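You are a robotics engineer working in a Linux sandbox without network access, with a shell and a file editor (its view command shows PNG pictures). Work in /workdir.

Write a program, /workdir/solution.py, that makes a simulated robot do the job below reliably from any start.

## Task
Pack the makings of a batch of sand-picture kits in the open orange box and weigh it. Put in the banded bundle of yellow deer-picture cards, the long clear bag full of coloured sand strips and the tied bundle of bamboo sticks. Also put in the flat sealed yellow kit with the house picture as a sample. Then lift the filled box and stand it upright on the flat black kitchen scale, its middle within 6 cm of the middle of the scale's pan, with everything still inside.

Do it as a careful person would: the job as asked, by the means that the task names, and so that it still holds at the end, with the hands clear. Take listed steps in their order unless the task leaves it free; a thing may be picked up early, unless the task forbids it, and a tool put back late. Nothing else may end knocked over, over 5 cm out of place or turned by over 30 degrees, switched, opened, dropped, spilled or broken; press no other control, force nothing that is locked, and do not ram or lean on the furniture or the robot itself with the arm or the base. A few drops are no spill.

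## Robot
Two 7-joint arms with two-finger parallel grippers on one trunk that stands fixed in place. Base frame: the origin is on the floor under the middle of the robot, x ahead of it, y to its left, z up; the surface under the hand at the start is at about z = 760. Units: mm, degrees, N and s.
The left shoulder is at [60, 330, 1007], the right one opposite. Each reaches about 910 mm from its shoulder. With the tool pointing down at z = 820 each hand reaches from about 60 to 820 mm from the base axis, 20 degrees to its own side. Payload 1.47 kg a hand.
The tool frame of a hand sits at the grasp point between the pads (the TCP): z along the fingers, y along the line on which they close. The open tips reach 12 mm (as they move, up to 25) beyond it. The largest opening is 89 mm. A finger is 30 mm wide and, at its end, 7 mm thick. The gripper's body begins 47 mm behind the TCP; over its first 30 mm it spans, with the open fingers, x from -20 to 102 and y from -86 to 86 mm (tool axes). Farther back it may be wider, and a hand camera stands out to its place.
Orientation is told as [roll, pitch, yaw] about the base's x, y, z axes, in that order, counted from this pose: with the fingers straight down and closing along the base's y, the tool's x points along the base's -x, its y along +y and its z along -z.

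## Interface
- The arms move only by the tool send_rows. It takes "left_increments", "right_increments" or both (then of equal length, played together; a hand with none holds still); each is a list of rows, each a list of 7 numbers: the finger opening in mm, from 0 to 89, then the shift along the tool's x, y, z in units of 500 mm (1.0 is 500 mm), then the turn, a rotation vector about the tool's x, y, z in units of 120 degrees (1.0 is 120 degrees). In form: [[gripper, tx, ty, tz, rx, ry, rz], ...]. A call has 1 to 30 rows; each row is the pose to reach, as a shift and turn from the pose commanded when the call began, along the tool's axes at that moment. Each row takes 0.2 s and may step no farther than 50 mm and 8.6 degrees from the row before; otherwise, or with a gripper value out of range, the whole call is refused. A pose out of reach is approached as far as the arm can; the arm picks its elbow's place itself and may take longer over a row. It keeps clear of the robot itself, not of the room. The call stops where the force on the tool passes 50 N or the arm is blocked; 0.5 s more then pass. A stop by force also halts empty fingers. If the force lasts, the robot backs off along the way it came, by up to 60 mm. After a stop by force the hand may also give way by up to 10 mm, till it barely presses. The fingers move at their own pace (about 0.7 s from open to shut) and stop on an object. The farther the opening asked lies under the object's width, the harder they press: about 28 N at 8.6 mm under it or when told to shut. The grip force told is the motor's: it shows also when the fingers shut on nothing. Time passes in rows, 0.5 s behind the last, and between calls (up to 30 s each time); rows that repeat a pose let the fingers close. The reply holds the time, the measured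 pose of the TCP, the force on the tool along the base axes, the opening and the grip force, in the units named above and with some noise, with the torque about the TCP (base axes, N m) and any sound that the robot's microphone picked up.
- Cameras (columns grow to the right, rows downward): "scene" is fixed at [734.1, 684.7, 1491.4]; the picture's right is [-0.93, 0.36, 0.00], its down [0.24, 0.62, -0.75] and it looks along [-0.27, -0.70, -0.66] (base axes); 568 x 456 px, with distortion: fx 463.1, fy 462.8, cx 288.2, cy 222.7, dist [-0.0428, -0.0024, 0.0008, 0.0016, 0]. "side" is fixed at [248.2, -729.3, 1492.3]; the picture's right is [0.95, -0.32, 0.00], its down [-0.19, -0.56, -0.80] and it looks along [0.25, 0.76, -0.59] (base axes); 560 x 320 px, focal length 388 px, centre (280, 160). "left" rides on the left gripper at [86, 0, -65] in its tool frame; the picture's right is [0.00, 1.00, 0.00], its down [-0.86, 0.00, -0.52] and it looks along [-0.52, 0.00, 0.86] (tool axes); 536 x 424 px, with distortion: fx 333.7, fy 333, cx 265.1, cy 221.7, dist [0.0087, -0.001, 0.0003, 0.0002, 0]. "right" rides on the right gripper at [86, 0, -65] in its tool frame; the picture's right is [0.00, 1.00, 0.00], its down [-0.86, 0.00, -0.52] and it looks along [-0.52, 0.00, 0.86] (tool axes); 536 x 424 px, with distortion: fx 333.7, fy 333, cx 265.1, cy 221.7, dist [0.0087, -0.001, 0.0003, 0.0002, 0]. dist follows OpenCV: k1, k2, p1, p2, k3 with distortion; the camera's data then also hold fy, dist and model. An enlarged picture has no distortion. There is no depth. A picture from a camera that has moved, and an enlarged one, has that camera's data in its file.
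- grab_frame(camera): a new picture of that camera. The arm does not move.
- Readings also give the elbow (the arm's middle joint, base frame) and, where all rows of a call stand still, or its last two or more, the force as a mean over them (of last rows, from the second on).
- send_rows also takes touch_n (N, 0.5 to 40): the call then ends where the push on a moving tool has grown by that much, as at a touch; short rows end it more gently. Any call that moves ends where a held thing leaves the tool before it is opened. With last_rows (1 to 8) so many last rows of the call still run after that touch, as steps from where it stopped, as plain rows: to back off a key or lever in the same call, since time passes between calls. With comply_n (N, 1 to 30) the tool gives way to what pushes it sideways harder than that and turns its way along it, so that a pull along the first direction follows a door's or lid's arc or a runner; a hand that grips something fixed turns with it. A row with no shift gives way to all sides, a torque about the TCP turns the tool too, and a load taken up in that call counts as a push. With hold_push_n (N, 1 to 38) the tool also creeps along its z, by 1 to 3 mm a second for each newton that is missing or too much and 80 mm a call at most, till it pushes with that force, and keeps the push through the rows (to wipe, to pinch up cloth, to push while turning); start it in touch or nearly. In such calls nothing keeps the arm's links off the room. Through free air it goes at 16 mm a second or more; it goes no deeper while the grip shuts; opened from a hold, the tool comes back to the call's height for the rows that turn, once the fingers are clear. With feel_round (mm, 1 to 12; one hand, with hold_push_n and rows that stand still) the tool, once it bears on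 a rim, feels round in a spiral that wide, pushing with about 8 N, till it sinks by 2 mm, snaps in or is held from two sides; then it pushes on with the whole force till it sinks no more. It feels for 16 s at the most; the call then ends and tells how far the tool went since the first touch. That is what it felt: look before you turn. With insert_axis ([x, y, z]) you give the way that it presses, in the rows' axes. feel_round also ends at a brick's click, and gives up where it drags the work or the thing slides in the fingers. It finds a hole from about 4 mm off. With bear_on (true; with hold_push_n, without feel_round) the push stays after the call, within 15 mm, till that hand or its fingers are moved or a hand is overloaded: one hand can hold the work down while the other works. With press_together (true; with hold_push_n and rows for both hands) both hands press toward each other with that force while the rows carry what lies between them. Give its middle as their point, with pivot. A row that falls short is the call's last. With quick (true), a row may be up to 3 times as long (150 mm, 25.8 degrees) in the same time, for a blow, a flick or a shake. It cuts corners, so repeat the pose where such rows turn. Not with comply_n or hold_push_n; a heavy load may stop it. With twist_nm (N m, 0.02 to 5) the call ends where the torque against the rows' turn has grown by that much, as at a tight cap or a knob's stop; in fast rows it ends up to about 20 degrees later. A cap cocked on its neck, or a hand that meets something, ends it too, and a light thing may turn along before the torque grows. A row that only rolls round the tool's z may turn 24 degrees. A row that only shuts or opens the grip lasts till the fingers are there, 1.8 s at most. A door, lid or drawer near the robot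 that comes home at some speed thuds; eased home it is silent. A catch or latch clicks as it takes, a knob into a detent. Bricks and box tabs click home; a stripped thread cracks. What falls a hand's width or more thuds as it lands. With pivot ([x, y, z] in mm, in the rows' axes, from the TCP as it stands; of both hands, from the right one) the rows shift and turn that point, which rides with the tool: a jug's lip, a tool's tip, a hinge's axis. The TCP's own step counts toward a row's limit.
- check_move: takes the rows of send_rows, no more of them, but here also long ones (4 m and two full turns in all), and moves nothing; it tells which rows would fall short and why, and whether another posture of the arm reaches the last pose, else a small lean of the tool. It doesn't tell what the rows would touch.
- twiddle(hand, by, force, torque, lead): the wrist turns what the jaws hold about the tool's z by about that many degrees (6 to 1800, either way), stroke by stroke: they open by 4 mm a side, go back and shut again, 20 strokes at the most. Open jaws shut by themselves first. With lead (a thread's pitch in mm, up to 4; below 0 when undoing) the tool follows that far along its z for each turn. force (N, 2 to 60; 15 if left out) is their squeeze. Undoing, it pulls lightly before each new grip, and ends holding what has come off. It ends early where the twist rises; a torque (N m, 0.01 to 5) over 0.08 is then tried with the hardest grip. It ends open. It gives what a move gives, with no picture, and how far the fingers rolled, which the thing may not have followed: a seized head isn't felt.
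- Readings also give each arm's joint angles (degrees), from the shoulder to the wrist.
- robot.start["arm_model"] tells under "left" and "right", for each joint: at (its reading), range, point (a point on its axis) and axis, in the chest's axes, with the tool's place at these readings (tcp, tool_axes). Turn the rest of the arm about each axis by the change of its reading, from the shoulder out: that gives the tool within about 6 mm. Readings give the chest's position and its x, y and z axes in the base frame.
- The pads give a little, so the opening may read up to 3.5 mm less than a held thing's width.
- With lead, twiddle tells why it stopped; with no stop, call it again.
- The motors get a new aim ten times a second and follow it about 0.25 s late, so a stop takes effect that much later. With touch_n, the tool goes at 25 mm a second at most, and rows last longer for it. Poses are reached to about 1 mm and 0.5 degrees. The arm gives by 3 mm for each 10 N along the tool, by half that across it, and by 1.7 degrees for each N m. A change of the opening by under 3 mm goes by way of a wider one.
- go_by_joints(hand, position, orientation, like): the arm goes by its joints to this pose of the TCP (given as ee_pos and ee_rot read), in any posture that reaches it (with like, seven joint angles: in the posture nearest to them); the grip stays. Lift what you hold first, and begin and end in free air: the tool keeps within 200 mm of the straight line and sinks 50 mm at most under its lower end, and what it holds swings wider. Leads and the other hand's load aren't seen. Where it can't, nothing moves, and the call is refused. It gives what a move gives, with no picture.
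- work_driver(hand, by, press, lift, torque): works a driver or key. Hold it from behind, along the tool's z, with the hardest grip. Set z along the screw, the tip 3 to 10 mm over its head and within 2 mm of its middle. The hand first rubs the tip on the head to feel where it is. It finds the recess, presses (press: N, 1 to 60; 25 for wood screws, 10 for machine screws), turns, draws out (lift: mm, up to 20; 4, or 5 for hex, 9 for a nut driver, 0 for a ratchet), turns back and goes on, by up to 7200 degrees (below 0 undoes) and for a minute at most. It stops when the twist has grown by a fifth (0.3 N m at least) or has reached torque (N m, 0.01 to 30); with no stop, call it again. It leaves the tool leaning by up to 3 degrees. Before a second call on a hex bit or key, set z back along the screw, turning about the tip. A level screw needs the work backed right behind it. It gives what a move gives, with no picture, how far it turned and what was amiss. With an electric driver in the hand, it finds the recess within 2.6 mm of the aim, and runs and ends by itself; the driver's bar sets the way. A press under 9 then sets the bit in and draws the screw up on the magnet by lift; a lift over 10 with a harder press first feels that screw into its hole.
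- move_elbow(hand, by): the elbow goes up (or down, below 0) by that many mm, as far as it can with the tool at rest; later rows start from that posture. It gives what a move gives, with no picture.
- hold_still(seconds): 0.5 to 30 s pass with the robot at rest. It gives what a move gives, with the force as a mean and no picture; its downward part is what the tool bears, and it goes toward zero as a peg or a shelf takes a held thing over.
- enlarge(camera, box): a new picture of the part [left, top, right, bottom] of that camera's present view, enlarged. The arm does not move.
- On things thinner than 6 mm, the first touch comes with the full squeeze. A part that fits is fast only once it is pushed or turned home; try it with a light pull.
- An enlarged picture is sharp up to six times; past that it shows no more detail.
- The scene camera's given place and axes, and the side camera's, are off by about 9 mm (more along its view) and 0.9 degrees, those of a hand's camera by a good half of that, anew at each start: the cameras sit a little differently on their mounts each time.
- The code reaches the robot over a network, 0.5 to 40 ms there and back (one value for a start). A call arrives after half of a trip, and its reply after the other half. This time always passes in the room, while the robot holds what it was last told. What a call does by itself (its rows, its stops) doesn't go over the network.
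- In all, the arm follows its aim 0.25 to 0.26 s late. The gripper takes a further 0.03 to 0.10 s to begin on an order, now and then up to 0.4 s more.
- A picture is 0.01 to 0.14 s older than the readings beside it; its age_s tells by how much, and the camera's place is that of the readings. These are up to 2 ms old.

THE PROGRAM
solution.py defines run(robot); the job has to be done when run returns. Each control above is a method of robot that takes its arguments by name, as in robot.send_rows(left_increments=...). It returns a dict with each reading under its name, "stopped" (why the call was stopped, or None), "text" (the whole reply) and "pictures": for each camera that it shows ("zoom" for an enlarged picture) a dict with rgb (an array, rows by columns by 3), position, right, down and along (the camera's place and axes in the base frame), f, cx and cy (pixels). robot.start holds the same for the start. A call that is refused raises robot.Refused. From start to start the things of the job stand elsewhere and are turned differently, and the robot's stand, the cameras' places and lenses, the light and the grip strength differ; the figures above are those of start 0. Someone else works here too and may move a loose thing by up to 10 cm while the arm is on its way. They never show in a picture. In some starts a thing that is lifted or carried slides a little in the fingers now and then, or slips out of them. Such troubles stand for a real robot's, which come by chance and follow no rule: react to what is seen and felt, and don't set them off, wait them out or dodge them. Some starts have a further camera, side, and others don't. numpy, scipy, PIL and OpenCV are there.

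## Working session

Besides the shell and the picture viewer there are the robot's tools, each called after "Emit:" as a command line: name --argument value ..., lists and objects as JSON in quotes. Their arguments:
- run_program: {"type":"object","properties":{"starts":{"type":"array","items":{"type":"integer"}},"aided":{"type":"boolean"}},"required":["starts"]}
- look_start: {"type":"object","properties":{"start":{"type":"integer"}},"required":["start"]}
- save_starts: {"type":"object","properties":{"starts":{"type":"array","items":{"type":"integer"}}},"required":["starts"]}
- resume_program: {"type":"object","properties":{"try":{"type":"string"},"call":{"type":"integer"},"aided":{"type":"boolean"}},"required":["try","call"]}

Start 0 reads:
t: 0.0
left_ee_pos: [340.7, 192.6, 1116.1]
left_ee_rot: [0.0, 0.0, 0.0]
left_wrist_force: [-0.1, 0.4, 0.7]
left_ft_torque: [0.02, -0.02, 0.01]
left_grip_width: 88.8
left_finger_force: 0.0
left_joint angles: [71.4, -38.0, -29.4, 120.2, -17.6, 93.8, -133.8]
left_elbow: [37.7, 474.9, 1267.0]
right_ee_pos: [377.0, -106.0, 1167.1]
right_ee_rot: [0.0, 0.0, 0.0]
right_wrist_force: [-0.1, -0.8, 0.8]
right_ft_torque: [0.01, 0.0, 0.03]
right_grip_width: 89.0
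right_finger_force: 0.0
right_joint angles: [52.0, -14.8, -13.5, 98.7, -3.4, 95.6, -141.4]
right_elbow: [55.6, -359.3, 1303.7]
chest position: [0.1, -0.1, 1007.0]
chest axes: [[1.0, -0.0002, 0.0], [0.0002, 1.0, 0.0], [0.0, 0.0, 1.0]]
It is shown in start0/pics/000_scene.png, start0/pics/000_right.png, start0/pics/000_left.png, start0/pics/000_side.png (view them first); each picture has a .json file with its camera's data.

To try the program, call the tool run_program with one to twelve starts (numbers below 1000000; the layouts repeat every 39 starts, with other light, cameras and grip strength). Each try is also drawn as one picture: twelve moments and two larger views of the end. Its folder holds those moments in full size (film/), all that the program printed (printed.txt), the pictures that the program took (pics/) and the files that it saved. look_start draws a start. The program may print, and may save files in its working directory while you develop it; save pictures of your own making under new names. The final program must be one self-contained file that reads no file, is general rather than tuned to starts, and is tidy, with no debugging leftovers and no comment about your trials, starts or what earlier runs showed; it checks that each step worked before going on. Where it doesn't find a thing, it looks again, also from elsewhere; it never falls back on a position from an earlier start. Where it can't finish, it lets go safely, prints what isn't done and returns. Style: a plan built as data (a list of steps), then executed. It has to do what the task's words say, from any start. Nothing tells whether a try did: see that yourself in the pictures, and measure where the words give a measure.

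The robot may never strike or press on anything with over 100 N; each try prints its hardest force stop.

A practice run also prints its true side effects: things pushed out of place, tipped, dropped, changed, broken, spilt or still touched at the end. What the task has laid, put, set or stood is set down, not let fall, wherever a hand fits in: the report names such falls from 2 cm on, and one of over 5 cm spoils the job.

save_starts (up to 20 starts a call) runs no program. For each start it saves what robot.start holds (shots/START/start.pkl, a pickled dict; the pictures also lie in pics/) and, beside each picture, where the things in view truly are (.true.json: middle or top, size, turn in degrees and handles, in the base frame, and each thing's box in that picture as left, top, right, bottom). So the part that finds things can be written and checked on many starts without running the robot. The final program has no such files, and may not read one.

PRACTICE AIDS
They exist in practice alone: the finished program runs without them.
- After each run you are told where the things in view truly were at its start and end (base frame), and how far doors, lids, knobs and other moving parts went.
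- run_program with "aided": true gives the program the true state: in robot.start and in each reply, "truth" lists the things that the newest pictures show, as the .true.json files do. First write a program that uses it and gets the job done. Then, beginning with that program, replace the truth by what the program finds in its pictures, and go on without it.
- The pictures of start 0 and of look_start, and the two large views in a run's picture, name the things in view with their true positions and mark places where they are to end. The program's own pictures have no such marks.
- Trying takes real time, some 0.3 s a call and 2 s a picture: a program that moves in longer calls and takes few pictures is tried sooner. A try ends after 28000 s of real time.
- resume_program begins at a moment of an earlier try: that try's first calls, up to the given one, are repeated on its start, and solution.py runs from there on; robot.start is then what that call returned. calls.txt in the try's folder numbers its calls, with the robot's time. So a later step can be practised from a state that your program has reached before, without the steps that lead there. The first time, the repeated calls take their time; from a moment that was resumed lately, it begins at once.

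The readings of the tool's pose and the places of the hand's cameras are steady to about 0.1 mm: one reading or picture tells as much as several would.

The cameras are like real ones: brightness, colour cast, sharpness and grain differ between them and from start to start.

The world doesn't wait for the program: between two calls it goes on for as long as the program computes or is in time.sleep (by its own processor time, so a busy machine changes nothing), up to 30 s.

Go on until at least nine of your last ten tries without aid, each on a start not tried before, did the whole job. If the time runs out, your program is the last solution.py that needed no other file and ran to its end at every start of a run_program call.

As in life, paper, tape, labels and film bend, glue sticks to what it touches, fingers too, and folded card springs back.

```bash
cd /workdir; ls -laR . | head -50; cat start0/pics/*.json; nproc; free -g; python3 -c "import sys, numpy, scipy, cv2, PIL; print(sys.version, numpy.__version__, scipy.__version__, cv2.__version__, PIL.__version__)"
```

```text
.:
total 16
drwxr-xr-x  4 agent agent 4096 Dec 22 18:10 .
drwxr-xr-x 22 root  root  4096 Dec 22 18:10 ..
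drwxr-xr-x  2 agent agent 4096 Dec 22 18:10 pics
drwxr-xr-x  3 agent agent 4096 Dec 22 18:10 start0

./pics:
total 8
drwxr-xr-x 2 agent agent 4096 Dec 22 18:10 .
drwxr-xr-x 4 agent agent 4096 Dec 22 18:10 ..

./start0:
total 12
drwxr-xr-x 3 agent agent 4096 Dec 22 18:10 .
drwxr-xr-x 4 agent agent 4096 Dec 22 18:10 ..
drwxr-xr-x 2 agent agent 4096 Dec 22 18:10 pics

./start0/pics:
total 1200
drwxr-xr-x 2 agent agent   4096 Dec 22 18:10 .
drwxr-xr-x 3 agent agent   4096 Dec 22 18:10 ..
-rw-r--r-- 1 agent agent    272 Jan  1  1970 000_left.json
-rw-r--r-- 1 agent agent 270087 Jan  1  1970 000_left.png
-rw-r--r-- 1 agent agent    273 Jan  1  1970 000_right.json
-rw-r--r-- 1 agent agent 288859 Jan  1  1970 000_right.png
-rw-r--r-- 1 agent agent    273 Jan  1  1970 000_scene.json
-rw-r--r-- 1 agent agent 360148 Jan  1  1970 000_scene.png
-rw-r--r-- 1 agent agent    197 Jan  1  1970 000_side.json
-rw-r--r-- 1 agent agent 280184 Jan  1  1970 000_side.png
{"position": [253.8, 193.8, 1180.4], "right": [0.0005, 1.0, -0.0001], "down": [0.8557, -0.0004, 0.5175], "along": [0.5175, -0.0004, -0.8557], "f": 333.7, "cx": 265.1, "cy": 221.7, "fy": 333.0, "dist": [0.0087, -0.001, 0.0003, 0.0002, 0], "model": "radial", "age_s": 0.039}{"position": [291.2, -105.2, 1231.3], "right": [0.0005, 1.0, -0.0005], "down": [0.8556, -0.0002, 0.5177], "along": [0.5177, -0.0007, -0.8556], "f": 333.7, "cx": 265.1, "cy": 221.7, "fy": 333.0, "dist": [0.0087, -0.001, 0.0003, 0.0002, 0], "model": "radial", "age_s": 0.038}{"position": [734.1, 684.7, 1491.4], "right": [-0.9337, 0.3581, 0.0], "down": [0.2375, 0.6192, -0.7485], "along": [-0.268, -0.6989, -0.6632], "f": 463.1, "cx": 288.2, "cy": 222.7, "fy": 462.8, "dist": [-0.0428, -0.0024, 0.0008, 0.0016, 0], "model": "radial", "age_s": 0.04}{"position": [248.2, -729.3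, 1492.3], "right": [0.9486, -0.3165, 0.0], "down": [-0.1878, -0.5629, -0.8049], "along": [0.2548, 0.7636, -0.5934], "f": 388.5, "cx": 280.0, "cy": 160.0, "age_s": 0.047}2
               total        used        free      shared  buff/cache   available
Mem:               3           0           3           0           0           3
Swap:              0           0           0
3.13.15 (main, Aug  5 2026, 12:25:43) [GCC 15.3.0] 2.3.5 1.16.1 4.12.0 12.3.0
```

View /workdir/start0/pics/000_scene.png

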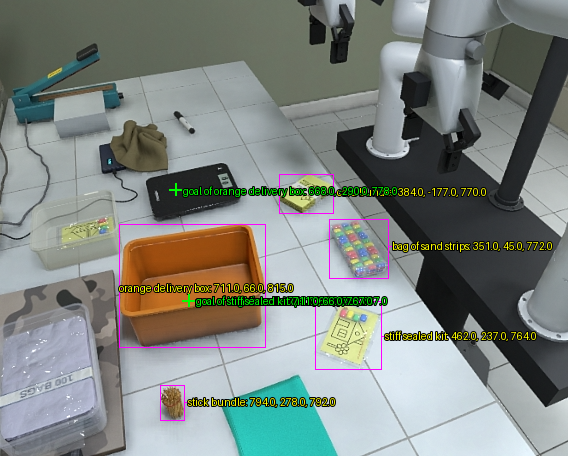

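View /workdir/start0/pics/000_right.png

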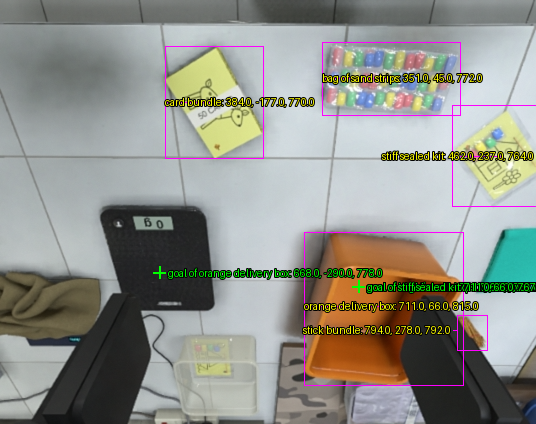

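View /workdir/start0/pics/000_left.png

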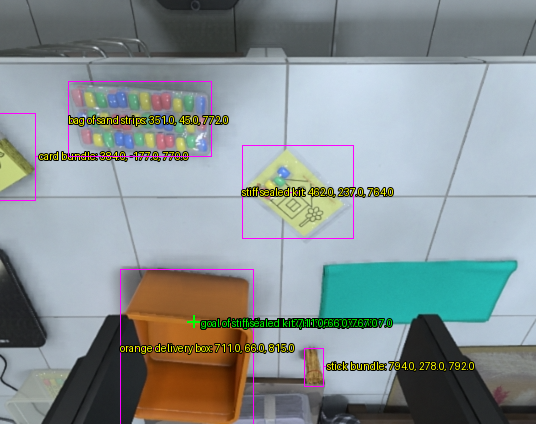

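View /workdir/start0/pics/000_side.png

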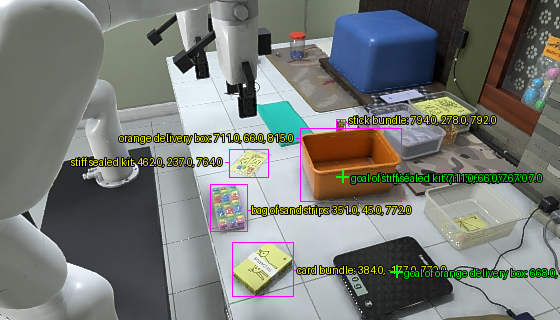

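Emit:
save_starts --starts '[0,1,2,3,4,5,6,7,8,9,10,11,12,13,14,15,16,17,18,19]'

```text
shots/0: start.pkl, pics/000_scene.true.json, pics/000_right.true.json, pics/000_left.true.json, pics/000_side.true.json
shots/1: start.pkl, pics/000_scene.true.json, pics/000_right.true.json, pics/000_left.true.json, pics/000_side.true.json
shots/2: start.pkl, pics/000_scene.true.json, pics/000_right.true.json, pics/000_left.true.json, pics/000_side.true.json
shots/3: start.pkl, pics/000_scene.true.json, pics/000_right.true.json, pics/000_left.true.json, pics/000_side.true.json
shots/4: start.pkl, pics/000_scene.true.json, pics/000_right.true.json, pics/000_left.true.json, pics/000_side.true.json
shots/5: start.pkl, pics/000_scene.true.json, pics/000_right.true.json, pics/000_left.true.json, pics/000_side.true.json
shots/6: start.pkl, pics/000_scene.true.json, pics/000_right.true.json, pics/000_left.true.json, pics/000_side.true.json
shots/7: start.pkl, pics/000_scene.true.json, pics/000_right.true.json, pics/000_left.true.json, pics/000_side.true.json
shots/8: start.pkl, pics/000_scene.true.json, pics/000_right.true.json, pics/000_left.true.json, pics/000_side.true.json
shots/9: start.pkl, pics/000_scene.true.json, pics/000_right.true.json, pics/000_left.true.json, pics/000_side.true.json
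shots/10: start.pkl, pics/000_scene.true.json, pics/000_right.true.json, pics/000_left.true.json, pics/000_side.true.json
shots/11: start.pkl, pics/000_scene.true.json, pics/000_right.true.json, pics/000_left.true.json, pics/000_side.true.json
shots/12: start.pkl, pics/000_scene.true.json, pics/000_right.true.json, pics/000_left.true.json, pics/000_side.true.json
shots/13: start.pkl, pics/000_scene.true.json, pics/000_right.true.json, pics/000_left.true.json, pics/000_side.true.json
shots/14: start.pkl, pics/000_scene.true.json, pics/000_right.true.json, pics/000_left.true.json, pics/000_side.true.json
shots/15: start.pkl, pics/000_scene.true.json, pics/000_right.true.json, pics/000_left.true.json, pics/000_side.true.json
shots/16: start.pkl, pics/000_scene.true.json, pics/000_right.true.json, pics/000_left.true.json, pics/000_side.true.json
shots/17: start.pkl, pics/000_scene.true.json, pics/000_right.true.json, pics/000_left.true.json, pics/000_side.true.json
shots/18: start.pkl, pics/000_scene.true.json, pics/000_right.true.json, pics/000_left.true.json, pics/000_side.true.json
shots/19: start.pkl, pics/000_scene.true.json, pics/000_right.true.json, pics/000_left.true.json, pics/000_side.true.json
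```

```bash
cd /workdir; ls -R shots/0; cat shots/0/pics/000_scene.true.json; echo; python3 -c "
import pickle
d=pickle.load(open('shots/0/start.pkl','rb'))
for k,v in d.items():
    if k=='pictures':
        for c,p in v.items(): print(c,{kk:(vv.shape if kk=='rgb' else vv) for kk,vv in p.items()})
    else: print(k,repr(v))
"
```

```text
shots/0:
pics
start.pkl

shots/0/pics:
000_left.json
000_left.png
000_left.true.json
000_right.json
000_right.png
000_right.true.json
000_scene.json
000_scene.png
000_scene.true.json
000_side.json
000_side.png
000_side.true.json
{"time_s": 0.0, "things": [{"name": "card bundle", "centre": [384.0, -177.0, 770.0], "size": [118.0, 77.0, 20.0], "yaw": 28.0, "tilt": 0, "foot_top_z": [760.0, 780.0], "box": [279, 174, 333, 213]}, {"name": "orange delivery box", "centre": [711.0, 66.0, 815.0], "size": [250.0, 190.0, 110.0], "yaw": -8.0, "tilt": 0, "foot_top_z": [760.0, 870.0], "box": [119, 224, 265, 347]}, {"name": "bag of sand strips", "centre": [351.0, 45.0, 772.0], "size": [77.0, 158.0, 24.0], "yaw": -4.0, "tilt": 0, "foot_top_z": [760.0, 784.0], "box": [329, 219, 388, 278]}, {"name": "stick bundle", "centre": [794.0, 278.0, 792.0], "size": [31.0, 31.0, 64.0], "yaw": 36.0, "tilt": 0, "foot_top_z": [760.0, 824.0], "box": [160, 385, 184, 420]}, {"name": "stiff sealed kit", "centre": [462.0, 237.0, 764.0], "size": [136.0, 92.0, 7.0], "yaw": 46.0, "tilt": 0, "foot_top_z": [760.0, 767.0], "box": [315, 301, 381, 369]}, {"name": "kitchen scale pan", "top": [668.0, -290.0, 778.0], "size": [146.0, 140.0], "yaw": -90.0}]}
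stopped None
text 't: 0.0\nleft_ee_pos: [340.7, 192.6, 1116.1]\nleft_ee_rot: [0.0, 0.0, 0.0]\nleft_wrist_force: [-0.1, 0.4, 0.7]\nleft_ft_torque: [0.02, -0.02, 0.01]\nleft_grip_width: 88.8\nleft_finger_force: 0.0\nleft_joint angles: [71.4, -38.0, -29.4, 120.2, -17.6, 93.8, -133.8]\nleft_elbow: [37.7, 474.9, 1267.0]\nright_ee_pos: [377.0, -106.0, 1167.1]\nright_ee_rot: [0.0, 0.0, 0.0]\nright_wrist_force: [-0.1, -0.8, 0.8]\nright_ft_torque: [0.01, 0.0, 0.03]\nright_grip_width: 89.0\nright_finger_force: 0.0\nright_joint angles: [52.0, -14.8, -13.5, 98.7, -3.4, 95.6, -141.4]\nright_elbow: [55.6, -359.3, 1303.7]\nchest position: [0.1, -0.1, 1007.0]\nchest axes: [[1.0, -0.0002, 0.0], [0.0002, 1.0, 0.0], [0.0, 0.0, 1.0]]'
t 0.0
left_ee_pos [340.7, 192.6, 1116.1]
left_ee_rot [0.0, 0.0, 0.0]
left_wrist_force [-0.1, 0.4, 0.7]
left_ft_torque [0.02, -0.02, 0.01]
left_grip_width 88.8
left_finger_force 0.0
left_joint angles [71.4, -38.0, -29.4, 120.2, -17.6, 93.8, -133.8]
left_elbow [37.7, 474.9, 1267.0]
right_ee_pos [377.0, -106.0, 1167.1]
right_ee_rot [0.0, 0.0, 0.0]
right_wrist_force [-0.1, -0.8, 0.8]
right_ft_torque [0.01, 0.0, 0.03]
right_grip_width 89.0
right_finger_force 0.0
right_joint angles [52.0, -14.8, -13.5, 98.7, -3.4, 95.6, -141.4]
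right_elbow [55.6, -359.3, 1303.7]
chest position [0.1, -0.1, 1007.0]
chest axes [[1.0, -0.0002, 0.0], [0.0002, 1.0, 0.0], [0.0, 0.0, 1.0]]
scene {'position': array([ 734.1,  684.7, 1491.4]), 'right': array([-0.9337,  0.3581,  0.    ]), 'down': array([ 0.2375,  0.6192, -0.7485]), 'along': array([-0.268 , -0.6989, -0.6632]), 'f': 463.1, 'cx': 288.2, 'cy': 222.7, 'fy': 462.8, 'dist': array([-0.0428, -0.0024,  0.0008,  0.0016,  0.    ]), 'model': 'radial', 'age_s': 0.04, 'rgb': (456, 568, 3)}
right {'position': array([ 291.2, -105.2, 1231.3]), 'right': array([ 5.e-04,  1.e+00, -5.e-04]), 'down': array([ 8.556e-01, -2.000e-04,  5.177e-01]), 'along': array([ 5.177e-01, -7.000e-04, -8.556e-01]), 'f': 333.7, 'cx': 265.1, 'cy': 221.7, 'fy': 333.0, 'dist': array([ 0.0087, -0.001 ,  0.0003,  0.0002,  0.    ]), 'model': 'radial', 'age_s': 0.038, 'rgb': (424, 536, 3)}
left {'position': array([ 253.8,  193.8, 1180.4]), 'right': array([ 5.e-04,  1.e+00, -1.e-04]), 'down': array([ 8.557e-01, -4.000e-04,  5.175e-01]), 'along': array([ 5.175e-01, -4.000e-04, -8.557e-01]), 'f': 333.7, 'cx': 265.1, 'cy': 221.7, 'fy': 333.0, 'dist': array([ 0.0087, -0.001 ,  0.0003,  0.0002,  0.    ]), 'model': 'radial', 'age_s': 0.039, 'rgb': (424, 536, 3)}
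side {'position': array([ 248.2, -729.3, 1492.3]), 'right': array([ 0.9486, -0.3165,  0.    ]), 'down': array([-0.1878, -0.5629, -0.8049]), 'along': array([ 0.2548,  0.7636, -0.5934]), 'f': 388.5, 'cx': 280.0, 'cy': 160.0, 'age_s': 0.047, 'rgb': (320, 560, 3)}
arm_model {'left': {'at': [71.42, -37.97, -29.38, 120.19, -17.62, 93.85, -133.75], 'range': [[-175.0, 175.0], [-116.0, 118.0], [-175.0, 175.0], [-3.0, 181.0], [-175.0, 175.0], [-95.0, 178.0], [-175.0, 175.0]], 'point': [[60.0, 330.0, 0.0], [60.0, 330.0, 0.0], [2.6, 500.9, 231.0], [38.5, 474.9, 259.1], [288.2, 247.8, 355.8], [288.2, 247.8, 355.8], [340.8, 192.9, 258.8]], 'axis': [[0.0, 0.0, -1.0], [0.9479, 0.3187, 0.0], [0.1961, -0.5832, -0.7883], [0.7027, 0.6442, -0.3019], [-0.6897, 0.7209, -0.067], [0.7226, 0.6913, 0.0002], [-0.0001, -0.0002, 1.0]], 'slides': [False, False, False, False, False, False, False], 'tcp': [340.8, 192.9, 109.0], 'tool_axes': [[-1.0, 0.0003, -0.0001], [0.0003, 1.0, 0.0002], [0.0001, 0.0002, -1.0]]}, 'right': {'at': [51.96, -14.76, -13.5, 98.73, -3.43, 95.64, -141.43], 'range': [[-175.0, 175.0], [-116.0, 118.0], [-175.0, 175.0], [-3.0, 181.0], [-175.0, 175.0], [-95.0, 178.0], [-175.0, 175.0]], 'point': [[60.0, -330.0, 0.0], [60.0, -330.0, 0.0], [14.0, -388.8, 283.3], [54.1, -357.5, 296.3], [317.5, -153.4, 407.0], [317.5, -153.4, 407.0], [377.0, -106.0, 310.0]], 'axis': [[0.0, 0.0, 1.0], [-0.7876, 0.6162, 0.0], [-0.157, -0.2007, 0.967], [-0.6268, 0.7769, 0.0595], [0.7782, 0.6203, 0.0982], [-0.6233, 0.782, -0.0001], [0.0, -0.0001, -1.0]], 'slides': [False, False, False, False, False, False, False], 'tcp': [377.0, -106.0, 160.2], 'tool_axes': [[-1.0, 0.0002, 0.0], [0.0002, 1.0, -0.0001], [0.0, -0.0001, -1.0]]}}
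```

Emit:
save_starts --starts '[20,21,22,23,24,25,26,27,28,29,30,31,32,33,34,35,36,37,38]'

```text
shots/20: start.pkl, pics/000_scene.true.json, pics/000_right.true.json, pics/000_left.true.json, pics/000_side.true.json
shots/21: start.pkl, pics/000_scene.true.json, pics/000_right.true.json, pics/000_left.true.json, pics/000_side.true.json
shots/22: start.pkl, pics/000_scene.true.json, pics/000_right.true.json, pics/000_left.true.json, pics/000_side.true.json
shots/23: start.pkl, pics/000_scene.true.json, pics/000_right.true.json, pics/000_left.true.json, pics/000_side.true.json
shots/24: start.pkl, pics/000_scene.true.json, pics/000_right.true.json, pics/000_left.true.json, pics/000_side.true.json
shots/25: start.pkl, pics/000_scene.true.json, pics/000_right.true.json, pics/000_left.true.json, pics/000_side.true.json
shots/26: start.pkl, pics/000_scene.true.json, pics/000_right.true.json, pics/000_left.true.json, pics/000_side.true.json
shots/27: start.pkl, pics/000_scene.true.json, pics/000_right.true.json, pics/000_left.true.json, pics/000_side.true.json
shots/28: start.pkl, pics/000_scene.true.json, pics/000_right.true.json, pics/000_left.true.json, pics/000_side.true.json
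shots/29: start.pkl, pics/000_scene.true.json, pics/000_right.true.json, pics/000_left.true.json, pics/000_side.true.json
shots/30: start.pkl, pics/000_scene.true.json, pics/000_right.true.json, pics/000_left.true.json, pics/000_side.true.json
shots/31: start.pkl, pics/000_scene.true.json, pics/000_right.true.json, pics/000_left.true.json, pics/000_side.true.json
shots/32: start.pkl, pics/000_scene.true.json, pics/000_right.true.json, pics/000_left.true.json, pics/000_side.true.json
shots/33: start.pkl, pics/000_scene.true.json, pics/000_right.true.json, pics/000_left.true.json, pics/000_side.true.json
shots/34: start.pkl, pics/000_scene.true.json, pics/000_right.true.json, pics/000_left.true.json, pics/000_side.true.json
shots/35: start.pkl, pics/000_scene.true.json, pics/000_right.true.json, pics/000_left.true.json, pics/000_side.true.json
shots/36: start.pkl, pics/000_scene.true.json, pics/000_right.true.json, pics/000_left.true.json, pics/000_side.true.json
shots/37: start.pkl, pics/000_scene.true.json, pics/000_right.true.json, pics/000_left.true.json, pics/000_side.true.json
shots/38: start.pkl, pics/000_scene.true.json, pics/000_right.true.json, pics/000_left.true.json, pics/000_side.true.json
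```

```bash
cd /workdir; cat > tools_list.py <<'E'
import json,glob,pickle
for s in range(39):
    th={}
    cams=[]
    for f in sorted(glob.glob(f'shots/{s}/pics/*.true.json')):
        cams.append(f.split('_')[-1].split('.')[0])
        for t in json.load(open(f))['things']: th[t['name']]=t
    d=pickle.load(open(f'shots/{s}/start.pkl','rb'))
    print(s,list(d['pictures']),d['left_ee_pos'],d['left_ee_rot'],d['right_ee_pos'],d['right_ee_rot'],d['chest position'], d['pictures']['scene']['position'],d['pictures']['scene']['f'])
    for n in sorted(th):
        t=th[n]
        print('    ',n,t.get('centre',t.get('top')),t['size'],t['yaw'],t.get('tilt'),t.get('foot_top_z'))
E
python3 tools_list.py
```

```text
0 ['scene', 'right', 'left', 'side'] [340.7, 192.6, 1116.1] [0.0, 0.0, 0.0] [377.0, -106.0, 1167.1] [0.0, 0.0, 0.0] [0.1, -0.1, 1007.0] [ 734.1  684.7 1491.4] 463.1
     bag of sand strips [351.0, 45.0, 772.0] [77.0, 158.0, 24.0] -4.0 0 [760.0, 784.0]
     card bundle [384.0, -177.0, 770.0] [118.0, 77.0, 20.0] 28.0 0 [760.0, 780.0]
     kitchen scale pan [668.0, -290.0, 778.0] [146.0, 140.0] -90.0 None None
     orange delivery box [711.0, 66.0, 815.0] [250.0, 190.0, 110.0] -8.0 0 [760.0, 870.0]
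     stick bundle [794.0, 278.0, 792.0] [31.0, 31.0, 64.0] 36.0 0 [760.0, 824.0]
     stiff sealed kit [462.0, 237.0, 764.0] [136.0, 92.0, 7.0] 46.0 0 [760.0, 767.0]
1 ['scene', 'right', 'left', 'side'] [418.8, 198.0, 1109.9] [0.0, 0.0, 0.0] [360.8, -151.9, 1181.4] [0.0, 0.0, 0.0] [-0.1, -0.1, 1007.2] [ 805.8 -748.3 2044. ] 573.6
     bag of sand strips [508.0, 52.0, 772.0] [77.0, 158.0, 24.0] 17.0 0 [760.0, 784.0]
     card bundle [478.0, -407.0, 770.0] [118.0, 77.0, 20.0] 1.0 0 [760.0, 780.0]
     kitchen scale pan [768.0, -240.0, 778.0] [146.0, 140.0] -90.0 None None
     orange delivery box [790.0, 40.0, 815.0] [250.0, 190.0, 110.0] -90.0 0 [760.0, 870.0]
     stick bundle [746.0, 227.0, 792.0] [31.0, 31.0, 64.0] 9.0 0 [760.0, 824.0]
     stiff sealed kit [505.0, 421.0, 764.0] [136.0, 92.0, 7.0] -84.0 0 [760.0, 767.0]
2 ['scene', 'right', 'left', 'side'] [376.8, 106.5, 1082.3] [0.0, 0.0, 0.0] [350.0, -174.9, 1097.4] [0.0, 0.0, 0.0] [-0.0, -0.0, 1007.0] [ 533.8  668.8 1438.6] 500.1
     bag of sand strips [452.0, 8.0, 772.0] [77.0, 158.0, 24.0] -165.0 0 [760.0, 784.0]
     card bundle [388.0, -361.0, 770.0] [118.0, 77.0, 20.0] 161.0 0 [760.0, 780.0]
     kitchen scale pan [718.0, -290.0, 778.0] [146.0, 140.0] -90.0 None NoneTraceback (most recent call last):
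  File "/workdir/tools_list.py", line 12, in <module>
    print('    ',n,t.get('centre',t.get('top')),t['size'],t['yaw'],t.get('tilt'),t.get('foot_top_z'))
                                                ~^^^^^^^^
KeyError: 'size'
```

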